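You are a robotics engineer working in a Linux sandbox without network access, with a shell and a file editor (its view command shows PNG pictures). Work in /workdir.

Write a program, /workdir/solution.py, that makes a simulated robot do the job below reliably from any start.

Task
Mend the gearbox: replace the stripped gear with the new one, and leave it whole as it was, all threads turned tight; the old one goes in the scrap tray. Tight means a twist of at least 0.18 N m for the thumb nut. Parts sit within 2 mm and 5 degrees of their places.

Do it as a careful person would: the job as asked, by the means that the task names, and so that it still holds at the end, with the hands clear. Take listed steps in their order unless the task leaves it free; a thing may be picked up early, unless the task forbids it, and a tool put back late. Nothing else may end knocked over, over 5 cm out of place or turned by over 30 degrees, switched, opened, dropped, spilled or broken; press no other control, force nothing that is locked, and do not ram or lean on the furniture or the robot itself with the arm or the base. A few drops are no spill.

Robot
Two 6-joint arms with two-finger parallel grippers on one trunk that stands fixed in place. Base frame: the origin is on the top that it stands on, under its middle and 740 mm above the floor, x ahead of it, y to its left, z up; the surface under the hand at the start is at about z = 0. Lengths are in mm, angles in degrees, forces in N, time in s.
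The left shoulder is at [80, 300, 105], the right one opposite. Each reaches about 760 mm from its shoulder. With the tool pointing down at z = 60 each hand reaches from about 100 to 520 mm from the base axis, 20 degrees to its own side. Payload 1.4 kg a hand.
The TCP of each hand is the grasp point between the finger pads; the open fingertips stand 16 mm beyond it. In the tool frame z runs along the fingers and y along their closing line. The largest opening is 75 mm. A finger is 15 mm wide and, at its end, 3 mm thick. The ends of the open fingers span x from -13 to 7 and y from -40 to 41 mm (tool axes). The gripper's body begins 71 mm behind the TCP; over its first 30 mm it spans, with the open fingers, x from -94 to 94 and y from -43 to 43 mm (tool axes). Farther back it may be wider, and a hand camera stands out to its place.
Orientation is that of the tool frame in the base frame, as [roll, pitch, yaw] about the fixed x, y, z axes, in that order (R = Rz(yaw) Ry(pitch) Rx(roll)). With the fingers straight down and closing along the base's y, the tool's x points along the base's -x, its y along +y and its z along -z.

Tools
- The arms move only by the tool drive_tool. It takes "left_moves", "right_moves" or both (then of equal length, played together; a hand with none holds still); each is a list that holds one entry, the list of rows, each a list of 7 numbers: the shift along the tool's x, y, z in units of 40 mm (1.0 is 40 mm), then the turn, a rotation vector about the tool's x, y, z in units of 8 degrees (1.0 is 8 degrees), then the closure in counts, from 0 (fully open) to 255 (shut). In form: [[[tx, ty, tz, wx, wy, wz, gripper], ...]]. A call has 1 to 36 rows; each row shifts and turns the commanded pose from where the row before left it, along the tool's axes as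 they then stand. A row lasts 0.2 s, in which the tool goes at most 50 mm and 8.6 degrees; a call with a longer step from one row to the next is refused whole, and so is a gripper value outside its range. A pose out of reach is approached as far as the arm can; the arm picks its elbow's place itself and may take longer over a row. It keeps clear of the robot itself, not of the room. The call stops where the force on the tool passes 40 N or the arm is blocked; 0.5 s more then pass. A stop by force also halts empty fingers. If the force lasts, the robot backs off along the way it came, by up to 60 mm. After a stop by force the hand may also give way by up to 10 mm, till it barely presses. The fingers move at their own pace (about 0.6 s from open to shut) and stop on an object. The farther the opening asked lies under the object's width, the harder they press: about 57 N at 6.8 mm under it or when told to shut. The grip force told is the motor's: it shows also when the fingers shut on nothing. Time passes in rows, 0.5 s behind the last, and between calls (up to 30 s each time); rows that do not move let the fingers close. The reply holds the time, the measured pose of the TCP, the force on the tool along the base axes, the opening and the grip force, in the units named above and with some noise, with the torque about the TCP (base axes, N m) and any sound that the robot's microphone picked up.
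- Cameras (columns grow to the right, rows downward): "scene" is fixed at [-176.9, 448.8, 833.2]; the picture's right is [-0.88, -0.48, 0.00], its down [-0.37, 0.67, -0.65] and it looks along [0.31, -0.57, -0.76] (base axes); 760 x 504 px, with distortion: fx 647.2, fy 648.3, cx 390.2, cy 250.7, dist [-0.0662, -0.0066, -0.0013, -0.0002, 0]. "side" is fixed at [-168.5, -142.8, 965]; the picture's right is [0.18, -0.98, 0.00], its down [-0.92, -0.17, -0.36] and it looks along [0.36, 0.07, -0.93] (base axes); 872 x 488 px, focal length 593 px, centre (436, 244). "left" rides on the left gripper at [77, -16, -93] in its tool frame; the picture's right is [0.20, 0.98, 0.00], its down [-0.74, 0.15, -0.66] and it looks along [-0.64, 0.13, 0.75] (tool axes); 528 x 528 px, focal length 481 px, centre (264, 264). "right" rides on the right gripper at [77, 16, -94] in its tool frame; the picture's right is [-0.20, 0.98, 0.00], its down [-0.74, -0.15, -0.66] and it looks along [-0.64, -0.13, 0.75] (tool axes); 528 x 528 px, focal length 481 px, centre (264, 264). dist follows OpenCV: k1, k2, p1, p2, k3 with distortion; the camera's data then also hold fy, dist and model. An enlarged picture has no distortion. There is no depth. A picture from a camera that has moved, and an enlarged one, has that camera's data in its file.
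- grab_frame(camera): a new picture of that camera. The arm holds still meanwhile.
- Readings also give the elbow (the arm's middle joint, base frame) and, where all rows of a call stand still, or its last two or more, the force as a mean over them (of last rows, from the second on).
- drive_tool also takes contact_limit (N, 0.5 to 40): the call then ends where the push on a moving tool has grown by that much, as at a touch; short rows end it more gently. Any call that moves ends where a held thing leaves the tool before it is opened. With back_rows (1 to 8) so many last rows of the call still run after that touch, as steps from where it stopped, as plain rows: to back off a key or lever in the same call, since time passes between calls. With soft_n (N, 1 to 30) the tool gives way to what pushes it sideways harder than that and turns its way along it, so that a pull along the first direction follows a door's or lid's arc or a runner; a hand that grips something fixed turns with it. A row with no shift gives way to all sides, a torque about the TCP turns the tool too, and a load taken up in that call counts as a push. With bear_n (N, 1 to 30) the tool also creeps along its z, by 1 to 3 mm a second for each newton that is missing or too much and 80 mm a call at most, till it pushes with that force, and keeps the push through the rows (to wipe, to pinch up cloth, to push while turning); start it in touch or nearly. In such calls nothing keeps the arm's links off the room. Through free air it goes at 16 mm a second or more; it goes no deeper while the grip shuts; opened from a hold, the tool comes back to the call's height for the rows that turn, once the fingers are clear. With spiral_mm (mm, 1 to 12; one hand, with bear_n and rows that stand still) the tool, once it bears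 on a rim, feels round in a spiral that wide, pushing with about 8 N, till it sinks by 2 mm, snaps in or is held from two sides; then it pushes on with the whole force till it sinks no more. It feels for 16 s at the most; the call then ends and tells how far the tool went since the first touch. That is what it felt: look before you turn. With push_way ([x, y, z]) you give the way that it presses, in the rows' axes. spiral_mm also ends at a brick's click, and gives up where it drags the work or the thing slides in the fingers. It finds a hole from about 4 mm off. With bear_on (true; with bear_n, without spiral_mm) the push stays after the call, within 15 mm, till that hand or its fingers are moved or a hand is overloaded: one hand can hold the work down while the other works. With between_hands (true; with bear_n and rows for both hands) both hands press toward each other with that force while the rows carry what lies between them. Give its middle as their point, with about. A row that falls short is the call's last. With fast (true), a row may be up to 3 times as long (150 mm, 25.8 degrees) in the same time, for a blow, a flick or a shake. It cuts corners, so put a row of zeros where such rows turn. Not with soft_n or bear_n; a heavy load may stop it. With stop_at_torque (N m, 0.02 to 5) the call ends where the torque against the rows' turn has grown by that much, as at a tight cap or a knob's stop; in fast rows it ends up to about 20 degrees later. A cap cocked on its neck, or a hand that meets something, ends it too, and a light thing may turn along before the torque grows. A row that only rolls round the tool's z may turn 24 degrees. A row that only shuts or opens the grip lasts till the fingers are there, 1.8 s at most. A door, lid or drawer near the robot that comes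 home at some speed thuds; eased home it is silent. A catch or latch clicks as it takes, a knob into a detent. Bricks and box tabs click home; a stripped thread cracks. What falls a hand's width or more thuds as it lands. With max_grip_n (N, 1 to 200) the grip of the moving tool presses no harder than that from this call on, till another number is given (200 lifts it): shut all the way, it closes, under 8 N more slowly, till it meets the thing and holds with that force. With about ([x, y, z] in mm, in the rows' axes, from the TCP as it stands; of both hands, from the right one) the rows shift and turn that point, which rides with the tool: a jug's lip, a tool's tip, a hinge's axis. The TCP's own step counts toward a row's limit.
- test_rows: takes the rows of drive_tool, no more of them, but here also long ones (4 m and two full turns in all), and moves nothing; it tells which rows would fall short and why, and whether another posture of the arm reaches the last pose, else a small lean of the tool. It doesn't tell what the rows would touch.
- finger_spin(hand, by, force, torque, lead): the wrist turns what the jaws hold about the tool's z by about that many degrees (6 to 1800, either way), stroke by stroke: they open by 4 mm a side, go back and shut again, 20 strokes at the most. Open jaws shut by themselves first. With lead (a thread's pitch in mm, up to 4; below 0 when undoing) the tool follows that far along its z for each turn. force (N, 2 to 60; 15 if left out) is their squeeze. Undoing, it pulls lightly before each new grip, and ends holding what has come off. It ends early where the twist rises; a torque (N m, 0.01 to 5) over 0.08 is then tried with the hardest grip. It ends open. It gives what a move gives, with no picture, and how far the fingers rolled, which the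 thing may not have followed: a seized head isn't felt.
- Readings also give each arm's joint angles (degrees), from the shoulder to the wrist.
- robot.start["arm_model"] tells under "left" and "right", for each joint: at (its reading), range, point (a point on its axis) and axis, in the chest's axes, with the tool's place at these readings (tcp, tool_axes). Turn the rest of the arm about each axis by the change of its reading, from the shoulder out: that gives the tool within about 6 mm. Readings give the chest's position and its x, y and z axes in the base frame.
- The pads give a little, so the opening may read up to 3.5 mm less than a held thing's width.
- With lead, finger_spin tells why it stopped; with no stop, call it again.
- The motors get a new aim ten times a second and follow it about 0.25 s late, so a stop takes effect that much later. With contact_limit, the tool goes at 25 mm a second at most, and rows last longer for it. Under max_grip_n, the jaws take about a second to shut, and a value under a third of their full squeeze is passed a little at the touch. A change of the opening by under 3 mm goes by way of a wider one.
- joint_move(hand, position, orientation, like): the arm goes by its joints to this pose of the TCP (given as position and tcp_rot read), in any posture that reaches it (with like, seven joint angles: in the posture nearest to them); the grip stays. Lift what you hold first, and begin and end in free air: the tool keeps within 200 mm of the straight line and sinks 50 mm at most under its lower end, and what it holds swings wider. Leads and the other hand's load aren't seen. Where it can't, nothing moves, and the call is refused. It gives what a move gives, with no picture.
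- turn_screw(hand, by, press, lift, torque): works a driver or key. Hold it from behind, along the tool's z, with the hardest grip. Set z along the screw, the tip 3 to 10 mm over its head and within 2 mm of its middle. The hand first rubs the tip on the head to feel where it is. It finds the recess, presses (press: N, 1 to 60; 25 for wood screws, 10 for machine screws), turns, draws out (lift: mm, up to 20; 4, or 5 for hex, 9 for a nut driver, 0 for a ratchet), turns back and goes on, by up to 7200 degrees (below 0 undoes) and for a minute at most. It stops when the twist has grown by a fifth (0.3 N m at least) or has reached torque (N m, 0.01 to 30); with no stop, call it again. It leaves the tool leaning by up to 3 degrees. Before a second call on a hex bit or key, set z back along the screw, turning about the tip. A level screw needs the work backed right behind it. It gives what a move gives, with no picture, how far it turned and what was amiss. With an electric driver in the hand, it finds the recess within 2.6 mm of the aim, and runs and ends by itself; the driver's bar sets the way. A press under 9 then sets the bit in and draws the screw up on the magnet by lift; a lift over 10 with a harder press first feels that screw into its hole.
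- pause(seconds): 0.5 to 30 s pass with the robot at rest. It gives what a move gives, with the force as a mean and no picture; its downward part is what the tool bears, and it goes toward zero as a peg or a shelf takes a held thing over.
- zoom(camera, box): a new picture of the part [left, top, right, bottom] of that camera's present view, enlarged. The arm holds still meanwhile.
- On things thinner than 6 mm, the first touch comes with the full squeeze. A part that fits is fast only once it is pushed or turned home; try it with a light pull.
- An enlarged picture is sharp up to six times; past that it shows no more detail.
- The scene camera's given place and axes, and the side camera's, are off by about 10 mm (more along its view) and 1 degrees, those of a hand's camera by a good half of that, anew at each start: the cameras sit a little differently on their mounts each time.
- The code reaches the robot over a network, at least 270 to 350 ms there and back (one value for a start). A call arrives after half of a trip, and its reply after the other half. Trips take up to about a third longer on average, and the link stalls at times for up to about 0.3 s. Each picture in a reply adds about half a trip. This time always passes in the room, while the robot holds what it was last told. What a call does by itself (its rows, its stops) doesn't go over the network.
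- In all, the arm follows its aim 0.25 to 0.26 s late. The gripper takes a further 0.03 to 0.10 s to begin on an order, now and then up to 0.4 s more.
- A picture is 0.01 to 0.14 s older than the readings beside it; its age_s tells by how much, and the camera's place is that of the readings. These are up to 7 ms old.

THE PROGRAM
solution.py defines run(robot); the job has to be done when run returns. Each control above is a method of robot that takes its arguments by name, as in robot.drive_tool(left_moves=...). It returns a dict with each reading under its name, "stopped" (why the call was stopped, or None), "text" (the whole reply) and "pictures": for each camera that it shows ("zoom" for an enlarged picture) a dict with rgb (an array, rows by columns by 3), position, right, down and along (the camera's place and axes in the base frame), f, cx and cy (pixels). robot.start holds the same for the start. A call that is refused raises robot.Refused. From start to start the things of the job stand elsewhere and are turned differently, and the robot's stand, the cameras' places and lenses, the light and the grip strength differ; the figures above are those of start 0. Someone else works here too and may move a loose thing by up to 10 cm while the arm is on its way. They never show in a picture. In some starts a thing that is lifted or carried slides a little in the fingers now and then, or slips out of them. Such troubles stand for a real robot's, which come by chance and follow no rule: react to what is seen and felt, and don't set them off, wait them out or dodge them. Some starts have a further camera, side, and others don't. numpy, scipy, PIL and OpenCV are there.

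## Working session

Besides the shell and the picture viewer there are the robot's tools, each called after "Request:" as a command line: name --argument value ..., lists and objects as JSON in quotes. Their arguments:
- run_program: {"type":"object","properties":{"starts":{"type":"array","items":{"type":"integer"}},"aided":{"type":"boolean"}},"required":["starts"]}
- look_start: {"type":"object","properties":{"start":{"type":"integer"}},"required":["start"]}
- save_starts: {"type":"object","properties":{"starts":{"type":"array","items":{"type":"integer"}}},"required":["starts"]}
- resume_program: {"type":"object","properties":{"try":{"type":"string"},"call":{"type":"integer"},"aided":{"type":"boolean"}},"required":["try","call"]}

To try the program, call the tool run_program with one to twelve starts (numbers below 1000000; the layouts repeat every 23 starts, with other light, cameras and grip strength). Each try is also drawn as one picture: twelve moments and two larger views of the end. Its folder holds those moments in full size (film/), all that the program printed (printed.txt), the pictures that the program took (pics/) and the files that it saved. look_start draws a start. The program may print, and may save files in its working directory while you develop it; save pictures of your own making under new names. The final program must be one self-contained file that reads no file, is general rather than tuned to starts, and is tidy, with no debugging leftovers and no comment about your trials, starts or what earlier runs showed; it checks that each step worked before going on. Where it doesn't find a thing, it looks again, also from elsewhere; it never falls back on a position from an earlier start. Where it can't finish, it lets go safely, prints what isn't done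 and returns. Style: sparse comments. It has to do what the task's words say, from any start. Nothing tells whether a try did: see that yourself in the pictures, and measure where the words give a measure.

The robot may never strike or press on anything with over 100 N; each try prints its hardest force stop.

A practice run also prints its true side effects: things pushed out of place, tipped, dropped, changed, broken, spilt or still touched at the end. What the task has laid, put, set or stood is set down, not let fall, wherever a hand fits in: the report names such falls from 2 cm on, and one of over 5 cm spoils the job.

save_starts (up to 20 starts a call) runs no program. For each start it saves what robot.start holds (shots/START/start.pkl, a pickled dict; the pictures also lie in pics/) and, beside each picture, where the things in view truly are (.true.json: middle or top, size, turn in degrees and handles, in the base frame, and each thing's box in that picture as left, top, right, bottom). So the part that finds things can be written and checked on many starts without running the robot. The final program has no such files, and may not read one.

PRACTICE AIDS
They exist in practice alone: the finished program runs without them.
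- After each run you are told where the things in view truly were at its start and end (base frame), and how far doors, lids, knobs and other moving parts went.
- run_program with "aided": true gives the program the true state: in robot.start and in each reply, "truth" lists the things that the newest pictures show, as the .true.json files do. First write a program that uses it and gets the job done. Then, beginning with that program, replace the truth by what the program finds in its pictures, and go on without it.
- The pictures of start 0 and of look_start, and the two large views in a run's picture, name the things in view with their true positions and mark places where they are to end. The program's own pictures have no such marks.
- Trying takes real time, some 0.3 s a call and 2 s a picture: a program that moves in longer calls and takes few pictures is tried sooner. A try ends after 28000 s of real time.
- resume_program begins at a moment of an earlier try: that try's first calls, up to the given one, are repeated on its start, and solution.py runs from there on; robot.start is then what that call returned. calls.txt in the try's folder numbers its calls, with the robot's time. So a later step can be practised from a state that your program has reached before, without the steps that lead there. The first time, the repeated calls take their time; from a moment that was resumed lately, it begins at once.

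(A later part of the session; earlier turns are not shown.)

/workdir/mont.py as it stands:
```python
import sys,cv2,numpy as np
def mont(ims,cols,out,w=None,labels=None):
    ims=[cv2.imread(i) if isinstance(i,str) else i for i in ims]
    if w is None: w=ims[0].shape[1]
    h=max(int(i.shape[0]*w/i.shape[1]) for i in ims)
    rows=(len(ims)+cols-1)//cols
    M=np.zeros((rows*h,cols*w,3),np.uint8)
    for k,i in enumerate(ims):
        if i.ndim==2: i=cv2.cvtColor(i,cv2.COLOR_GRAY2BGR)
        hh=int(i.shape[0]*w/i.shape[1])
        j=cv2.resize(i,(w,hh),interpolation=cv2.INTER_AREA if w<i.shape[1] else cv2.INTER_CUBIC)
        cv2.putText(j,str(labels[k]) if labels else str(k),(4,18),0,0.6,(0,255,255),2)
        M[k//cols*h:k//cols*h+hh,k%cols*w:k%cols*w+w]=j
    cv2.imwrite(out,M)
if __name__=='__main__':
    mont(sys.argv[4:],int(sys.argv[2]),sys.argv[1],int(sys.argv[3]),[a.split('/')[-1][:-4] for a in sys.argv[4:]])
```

View /workdir/v/a.png

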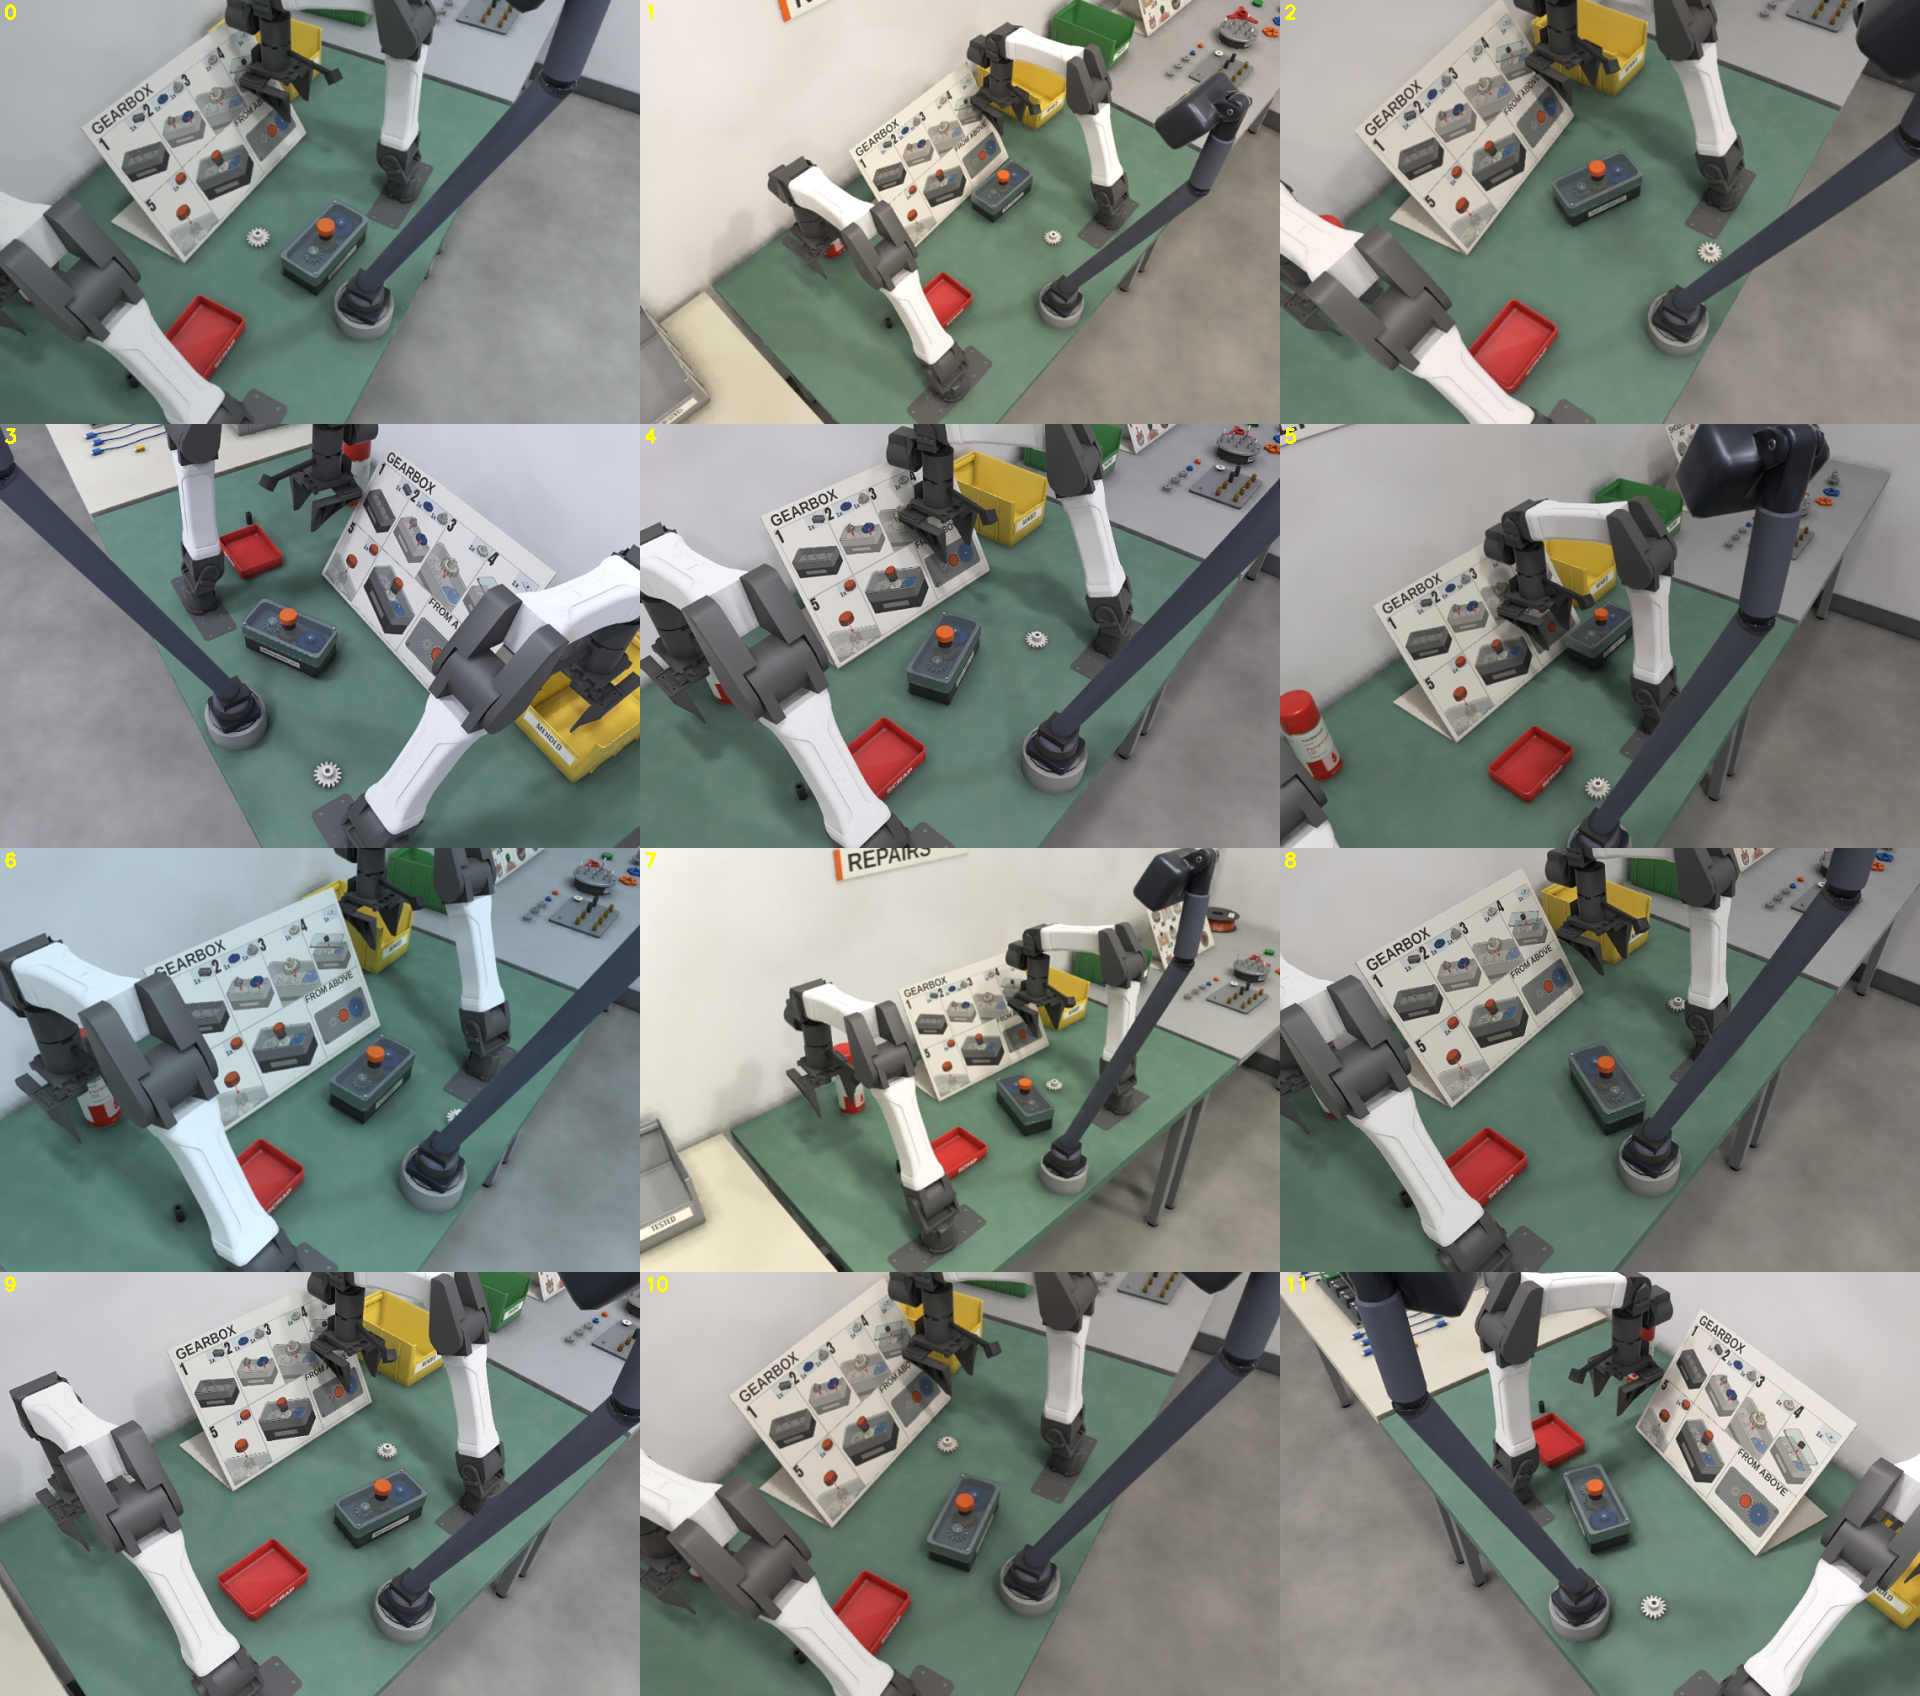

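View /workdir/v/b.png

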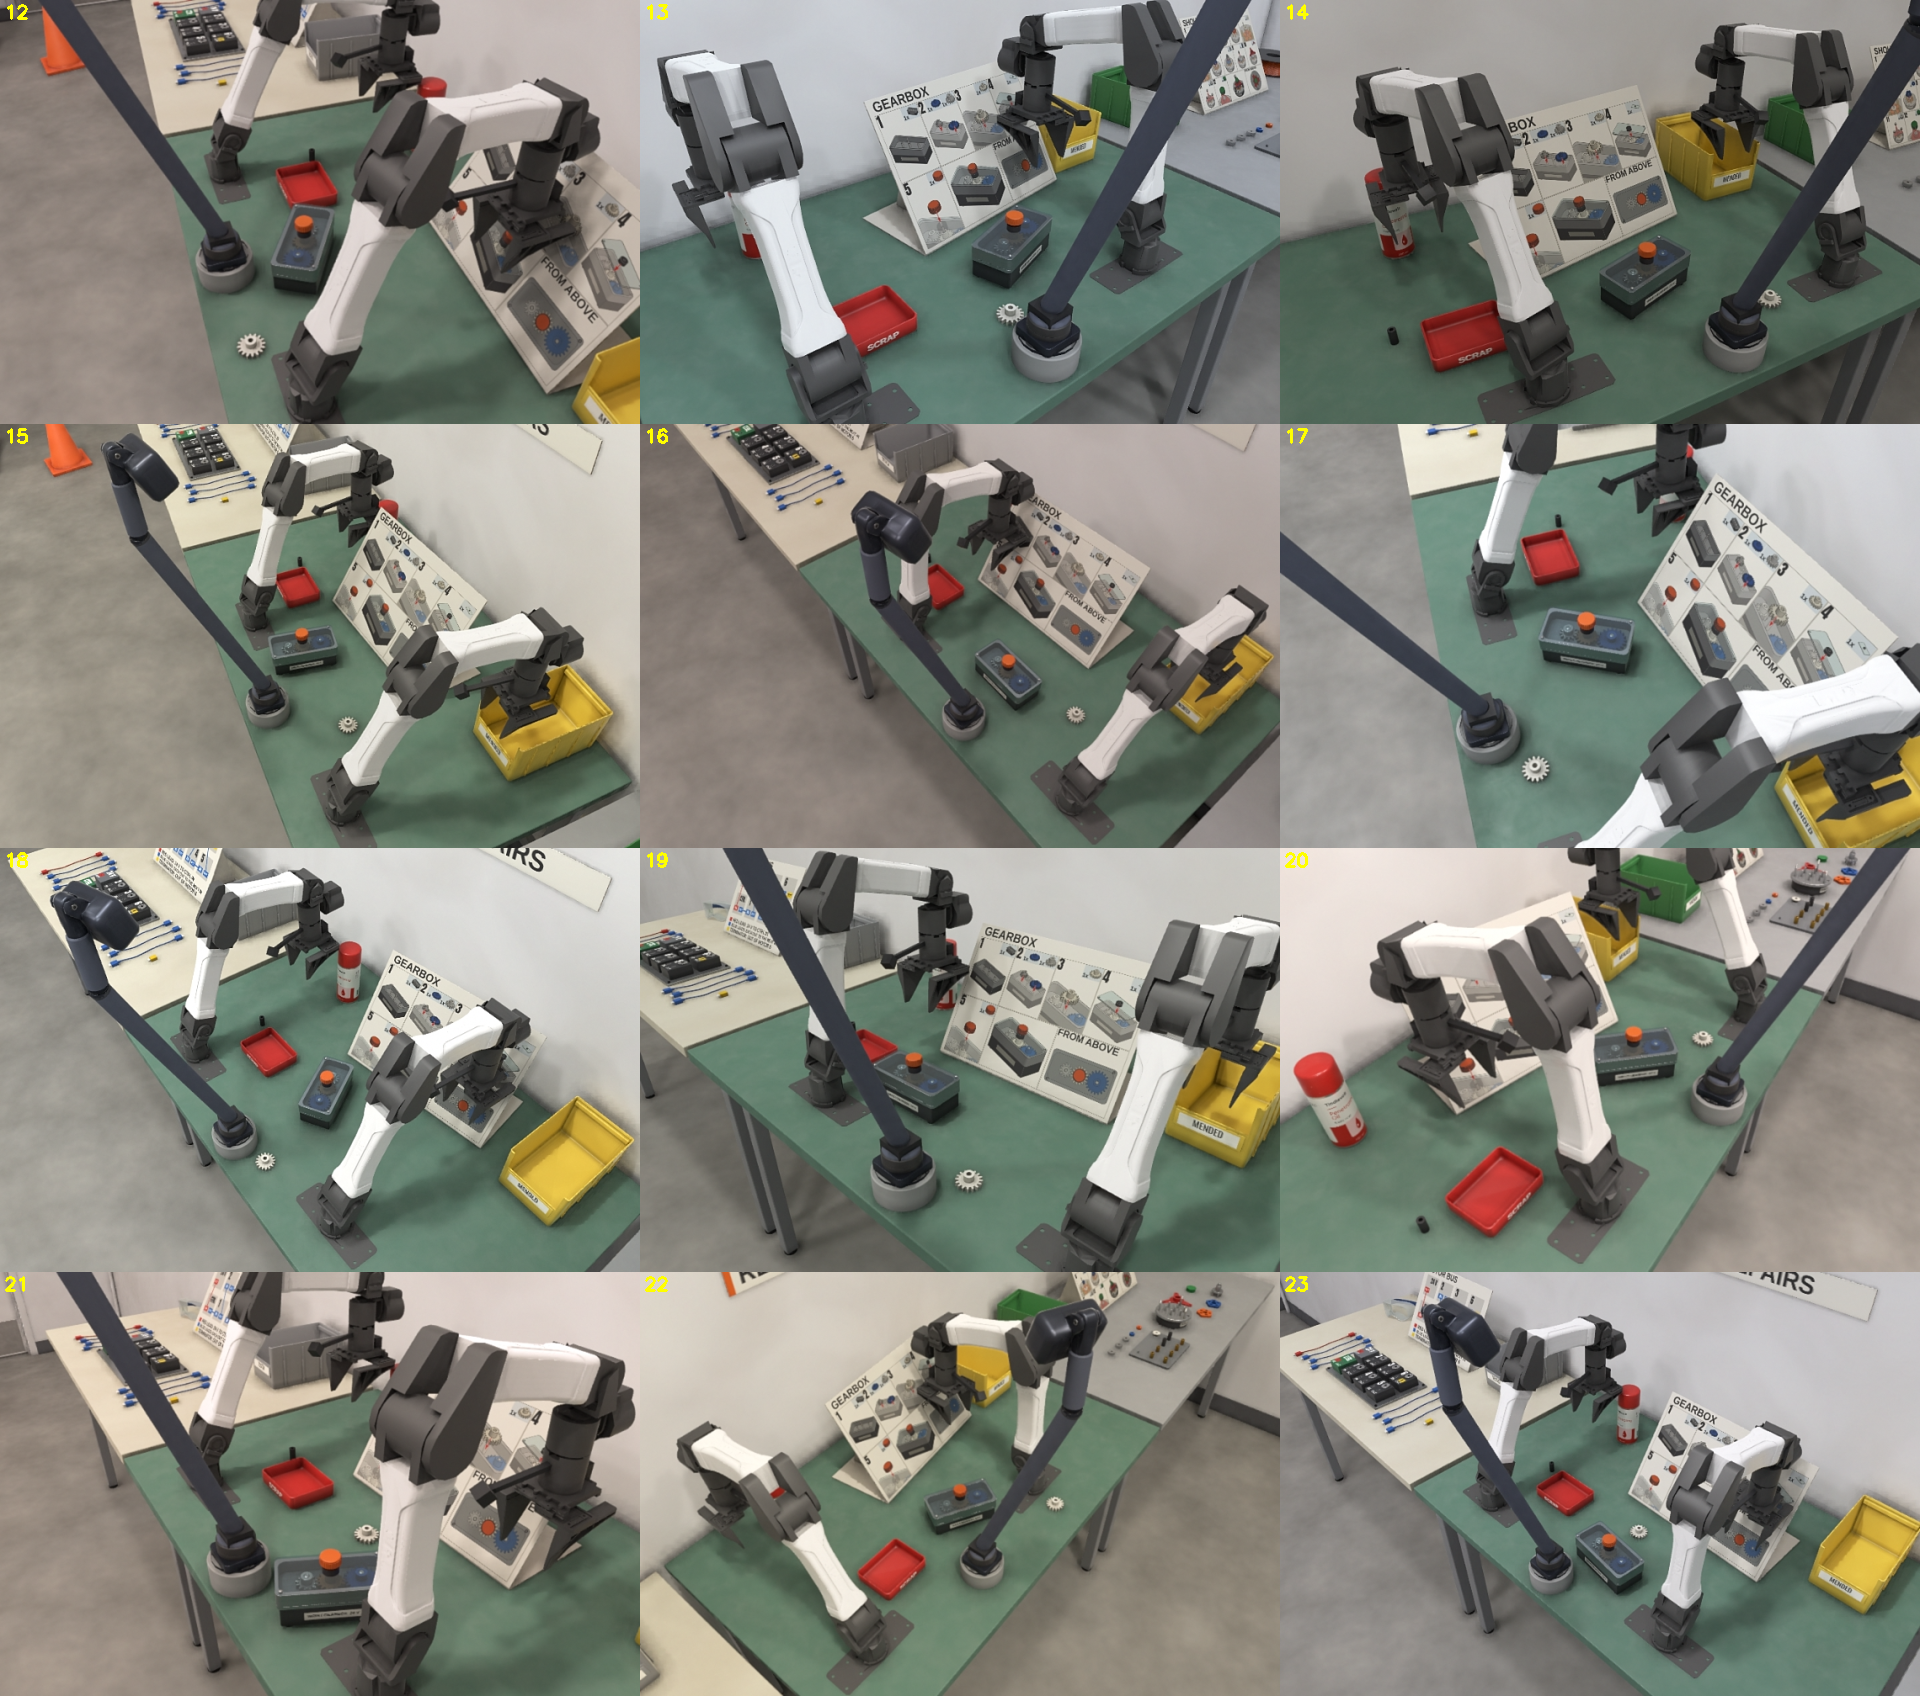

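View /workdir/v/c.png

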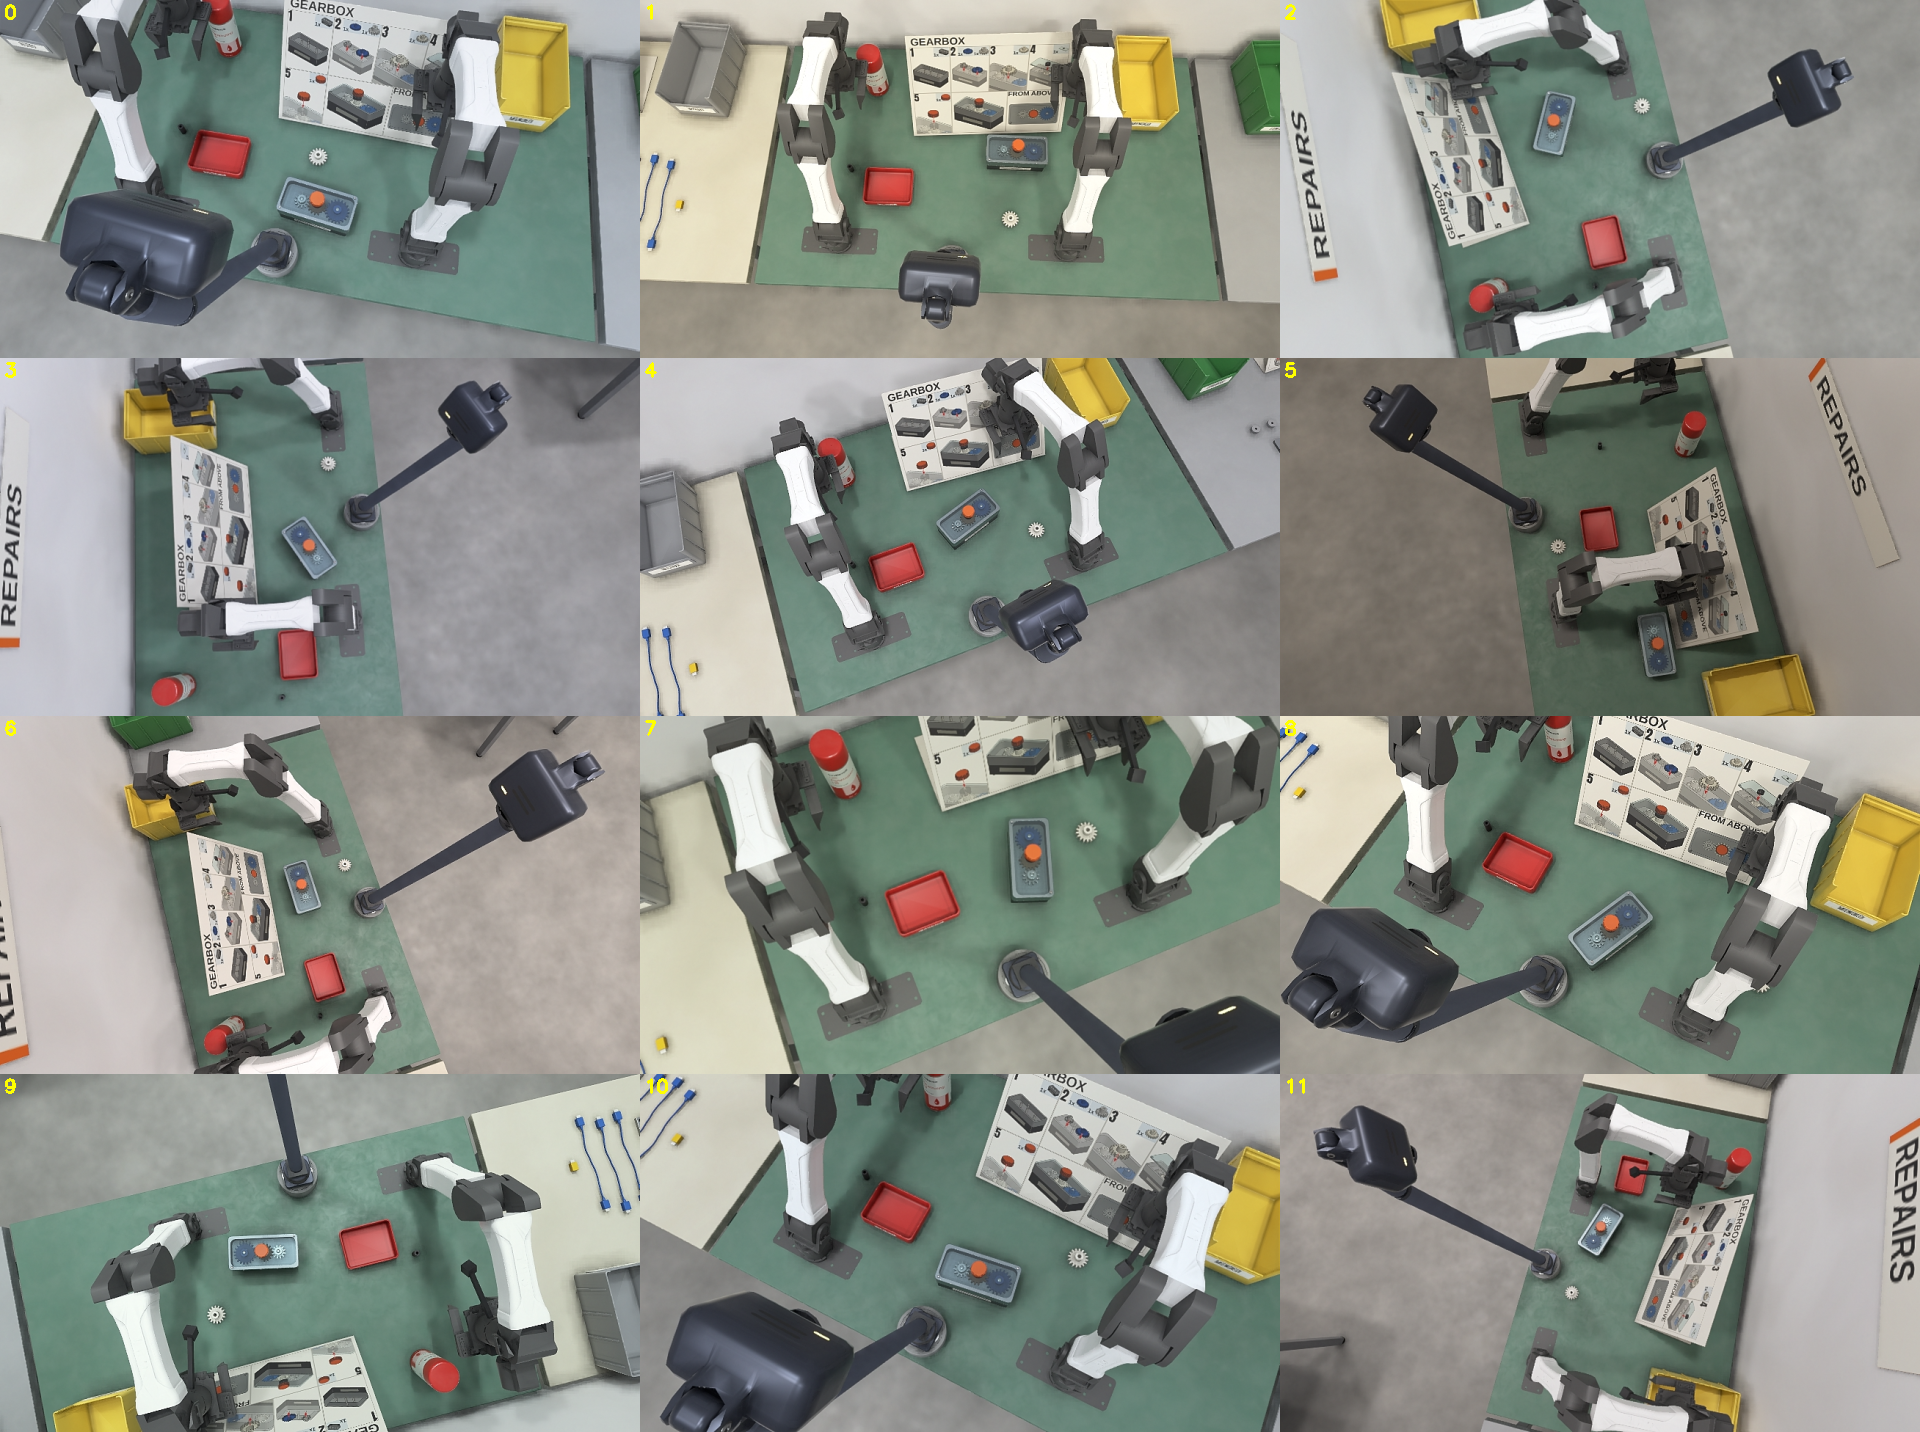

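```bash
cd /workdir; cat > solution.py <<'E'
import numpy as np, cv2, pickle
def proj(p,X):
    d=np.array(X,float)-p['position']
    return np.array([p['cx']+p['f']*(d@p['right'])/(d@p['along']),p['cy']+p['f']*(d@p['down'])/(d@p['along'])]), d@p['along']
def run(robot):
    s=robot.start
    print(dir(robot))
    print(s['truth'])
    T={t['name']:t for t in s['truth']} if isinstance(s['truth'],list) else None
    for cam in ('scene','side'):
        p=s['pictures'][cam]
        for n,r in (('leaflet',250),('wrist gearbox',110),('thumb nut',50),('new gear',40)):
            c,d=proj(p,T[n]['centre']); h=r*p['f']/d
            try:
                o=robot.zoom(camera=cam,box=[int(c[0]-h),int(c[1]-h),int(c[0]+h),int(c[1]+h)])
                print(o['text']); print({k:(v if k!='rgb' else v.shape) for k,v in o['pictures']['zoom'].items()}, list(o))
            except robot.Refused as e: print('refused',e)
E
```

```text
(no output)
```

Request:
run_program --starts '[19]' --aided true

```text
start 19: the program ran to its end; ended at 4 s after 8 calls; force stops 0; side effects: none; picture: runs/003_start19/film.png
truly, at the start (base frame, mm): wrist gearbox middle [174.0, 165.0, 46.0], turned -87.0 degrees; steel pinion middle [172.0, 200.0, 56.0], turned -72.0 degrees; output gear middle [177.0, 120.0, 56.0], turned -78.0 degrees; new gear middle [79.0, -65.0, 10.0], turned 60.0 degrees; clear cover middle [174.0, 165.0, 76.0], turned -87.0 degrees; thumb nut middle [174.0, 165.0, 93.0], turned -87.0 degrees; stripped gear middle [174.0, 165.0, 56.0], turned -87.0 degrees; scrap tray top [210.0, 380.0, 4.0], turned -90.0 degrees; parts bin middle [525.0, -310.0, 63.0], turned -90.0 degrees; scrap tray middle [210.0, 380.0, 15.0], turned -90.0 degrees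; spacer sleeve middle [260.0, 490.0, 15.0], turned -80.0 degrees; lid middle [525.0, 440.0, 153.0], turned -80.0 degrees; penetrating oil can middle [525.0, 440.0, 81.0], turned -80.0 degrees; leaflet middle [446.0, 65.0, 133.0], turned -87.0 degrees
truly, at the end (base frame, mm): wrist gearbox middle [174.0, 165.0, 46.0], turned -87.0 degrees; steel pinion middle [172.0, 200.0, 56.0], turned -72.0 degrees; output gear middle [177.0, 120.0, 56.0], turned -78.0 degrees; new gear middle [79.0, -65.0, 10.0], turned 60.0 degrees; clear cover middle [174.0, 165.0, 76.0], turned -87.0 degrees; thumb nut middle [174.0, 165.0, 93.0], turned -87.0 degrees; stripped gear middle [174.0, 165.0, 56.0], turned -87.0 degrees; scrap tray top [210.0, 380.0, 4.0], turned -90.0 degrees; parts bin middle [525.0, -310.0, 63.0], turned -90.0 degrees; scrap tray middle [210.0, 380.0, 15.0], turned -90.0 degrees; spacer sleeve middle [260.0, 490.0, 15.0], turned -80.0 degrees; lid middle [525.0, 440.0, 153.0], turned -80.0 degrees; penetrating oil can middle [525.0, 440.0, 81.0], turned -80.0 degrees; leaflet middle [446.0, 65.0, 133.0], turned -87.0 degrees
760, 3)} ['stopped', 'text', '1.71 times; it has an f, cx and cy of its own', 'truth', 'pictures']
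3.64 times; it has an f, cx and cy of its own
{'position': array([-369.6, -490.7,  606.6]), 'right': array([ 0.6821, -0.7313,  0.    ]), 'down': array([-0.3691, -0.3443, -0.8633]), 'along': array([ 0.6313,  0.5888, -0.5047]), 'f': 2302.0, 'cx': 631.5, 'cy': 122.7, 'age_s': 0.102, 'rgb': (505, 760, 3)} ['stopped', 'text', '3.64 times; it has an f, cx and cy of its own', 'truth', 'pictures']
7.88 times; it has an f, cx and cy of its own
{'position': array([-369.6, -490.7,  606.6]), 'right': array([ 0.6821, -0.7313,  0.    ]), 'down': array([-0.3691, -0.3443, -0.8633]), 'along': array([ 0.6313,  0.5888, -0.5047]), 'f': 4977.0, 'cx': 934.1, 'cy': 170.8, 'age_s': 0.08, 'rgb': (505, 760, 3)} ['stopped', 'text', '7.88 times; it has an f, cx and cy of its own', 'truth', 'pictures']
8.16 times; it has an f, cx and cy of its own
{'position': array([-369.6, -490.7,  606.6]), 'right': array([ 0.6821, -0.7313,  0.    ]), 'down': array([-0.3691, -0.3443, -0.8633]), 'along': array([ 0.6313,  0.5888, -0.5047]), 'f': 5156.4, 'cx': 418.4, 'cy': -1000.1, 'age_s': 0.069, 'rgb': (505, 760, 3)} ['stopped', 'text', '8.16 times; it has an f, cx and cy of its own', 'truth', 'pictures']
refused -23 is not a number from 0 to 488
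3.46 times; it has an f, cx and cy of its own
{'position': array([ -50.5, -130.2, 1019.1]), 'right': array([ 0.8016, -0.5979,  0.    ]), 'down': array([-0.5659, -0.7587, -0.3225]), 'along': array([ 0.1929,  0.2585, -0.9466]), 'f': 2320.2, 'cx': 429.1, 'cy': 328.8, 'age_s': 0.126, 'rgb': (488, 872, 3)} ['stopped', 'text', '3.46 times; it has an f, cx and cy of its own', 'truth', 'pictures']
7.28 times; it has an f, cx and cy of its own
{'position': array([ -50.5, -130.2, 1019.1]), 'right': array([ 0.8016, -0.5979,  0.    ]), 'down': array([-0.5659, -0.7587, -0.3225]), 'along': array([ 0.1929,  0.2585, -0.9466]), 'f': 4882.8, 'cx': 425.1, 'cy': 502.6, 'age_s': 0.114, 'rgb': (488, 872, 3)} ['stopped', 'text', '7.28 times; it has an f, cx and cy of its own', 'truth', 'pictures']
9.04 times; it has an f, cx and cy of its own
{'position': array([ -50.5, -130.2, 1019.1]), 'right': array([ 0.8016, -0.5979,  0.    ]), 'down': array([-0.5659, -0.7587, -0.3225]), 'along': array([ 0.1929,  0.2585, -0.9466]), 'f': 6058.3, 'cx': 47.4, 'cy': -985.0, 'age_s': 0.113, 'rgb': (488, 872, 3)} ['stopped', 'text', '9.04 times; it has an f, cx and cy of its own', 'truth', 'pictures']
```

```bash
cd /workdir; ls -R runs/003_start19; head -c 1500 runs/003_start19/printed.txt; cat runs/003_start19/calls.txt; python3 mont.py v/a.png 2 872 $(ls runs/003_start19/pics/*zoom.png)
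```

```text
runs/003_start19:
calls.txt
film
film.png
pics
printed.txt
solution.py

runs/003_start19/film:
00_0s.png
01_0s.png
02_0s.png
03_0s.png
04_0s.png
05_0s.png
06_4s.png
07_4s.png
08_4s.png
09_4s.png
10_4s.png
11_4s.png

runs/003_start19/pics:
000_left.json
000_left.png
000_right.json
000_right.png
000_scene.json
000_scene.png
000_side.json
000_side.png
001_zoom.json
001_zoom.png
002_zoom.json
002_zoom.png
003_zoom.json
003_zoom.png
004_zoom.json
004_zoom.png
005_zoom.json
005_zoom.png
006_zoom.json
006_zoom.png
007_zoom.json
007_zoom.png
['Refused', '__class__', '__delattr__', '__dict__', '__dir__', '__doc__', '__eq__', '__firstlineno__', '__format__', '__ge__', '__getattr__', '__getattribute__', '__getstate__', '__gt__', '__hash__', '__init__', '__init_subclass__', '__le__', '__lt__', '__module__', '__ne__', '__new__', '__reduce__', '__reduce_ex__', '__repr__', '__setattr__', '__sizeof__', '__static_attributes__', '__str__', '__subclasshook__', '__weakref__', '_answer', '_n', 'start']
[{'name': 'wrist gearbox', 'centre': [174.0, 165.0, 46.0], 'size': [164.0, 80.0, 91.0], 'yaw': -87.0, 'tilt': 0, 'foot_top_z': [0.0, 91.0]}, {'name': 'steel pinion', 'centre': [172.0, 200.0, 56.0], 'size': [35.0, 35.0, 20.0], 'yaw': -72.0, 'tilt': 0, 'foot_top_z': [46.0, 66.0]}, {'name': 'output gear', 'centre': [177.0, 120.0, 56.0], 'size': [55.0, 55.0, 20.0], 'yaw': -78.0, 'tilt': 0, 'foot_top_z': [46.0, 66.0]}, {'name': 'new gear', 'centre': [79.0, -65.0, 10.0], 'size': [45.0, 45.0, 20.0], 'yaw': 60.0, 'tilt': 0, 'foot_top_z': [0.0, 20.0]}, {'name': 'clear cover', 'centre': [174.0, 165.0, 76.0], 'size': [164.0, 80.0, 16.0], 'yaw': -87.0, 'tilt': 0, 'foot_top_z': [68.0, 84.0]}, {'name': 'thumb nut', 'centre': [174.0, 165.0, 93.0], 'size': [32.0, 32.0, 18.0], 'yaw': -87.0, 'tilt':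 0, 'foot_top_z': [84.0, 102.0]}, {'name': 'stripped gear', 'centre': [174.0, 165.0, 56.0], 'size': [45.0, 45.0, 20.0], 'yaw': -87.0, 'tilt': 0, 'foot_top_z': [46.0, 66.0]}, {'name': 'scrap tray', 'top': [210.0, 380.0, 4.0], 'size': [124.0, 94.0], 'ya1 0.2 s zoom
2 0.7 s zoom
3 1.2 s zoom
4 1.8 s zoom
5 2.6 s zoom
6 3.1 s zoom
7 3.7 s zoom
```

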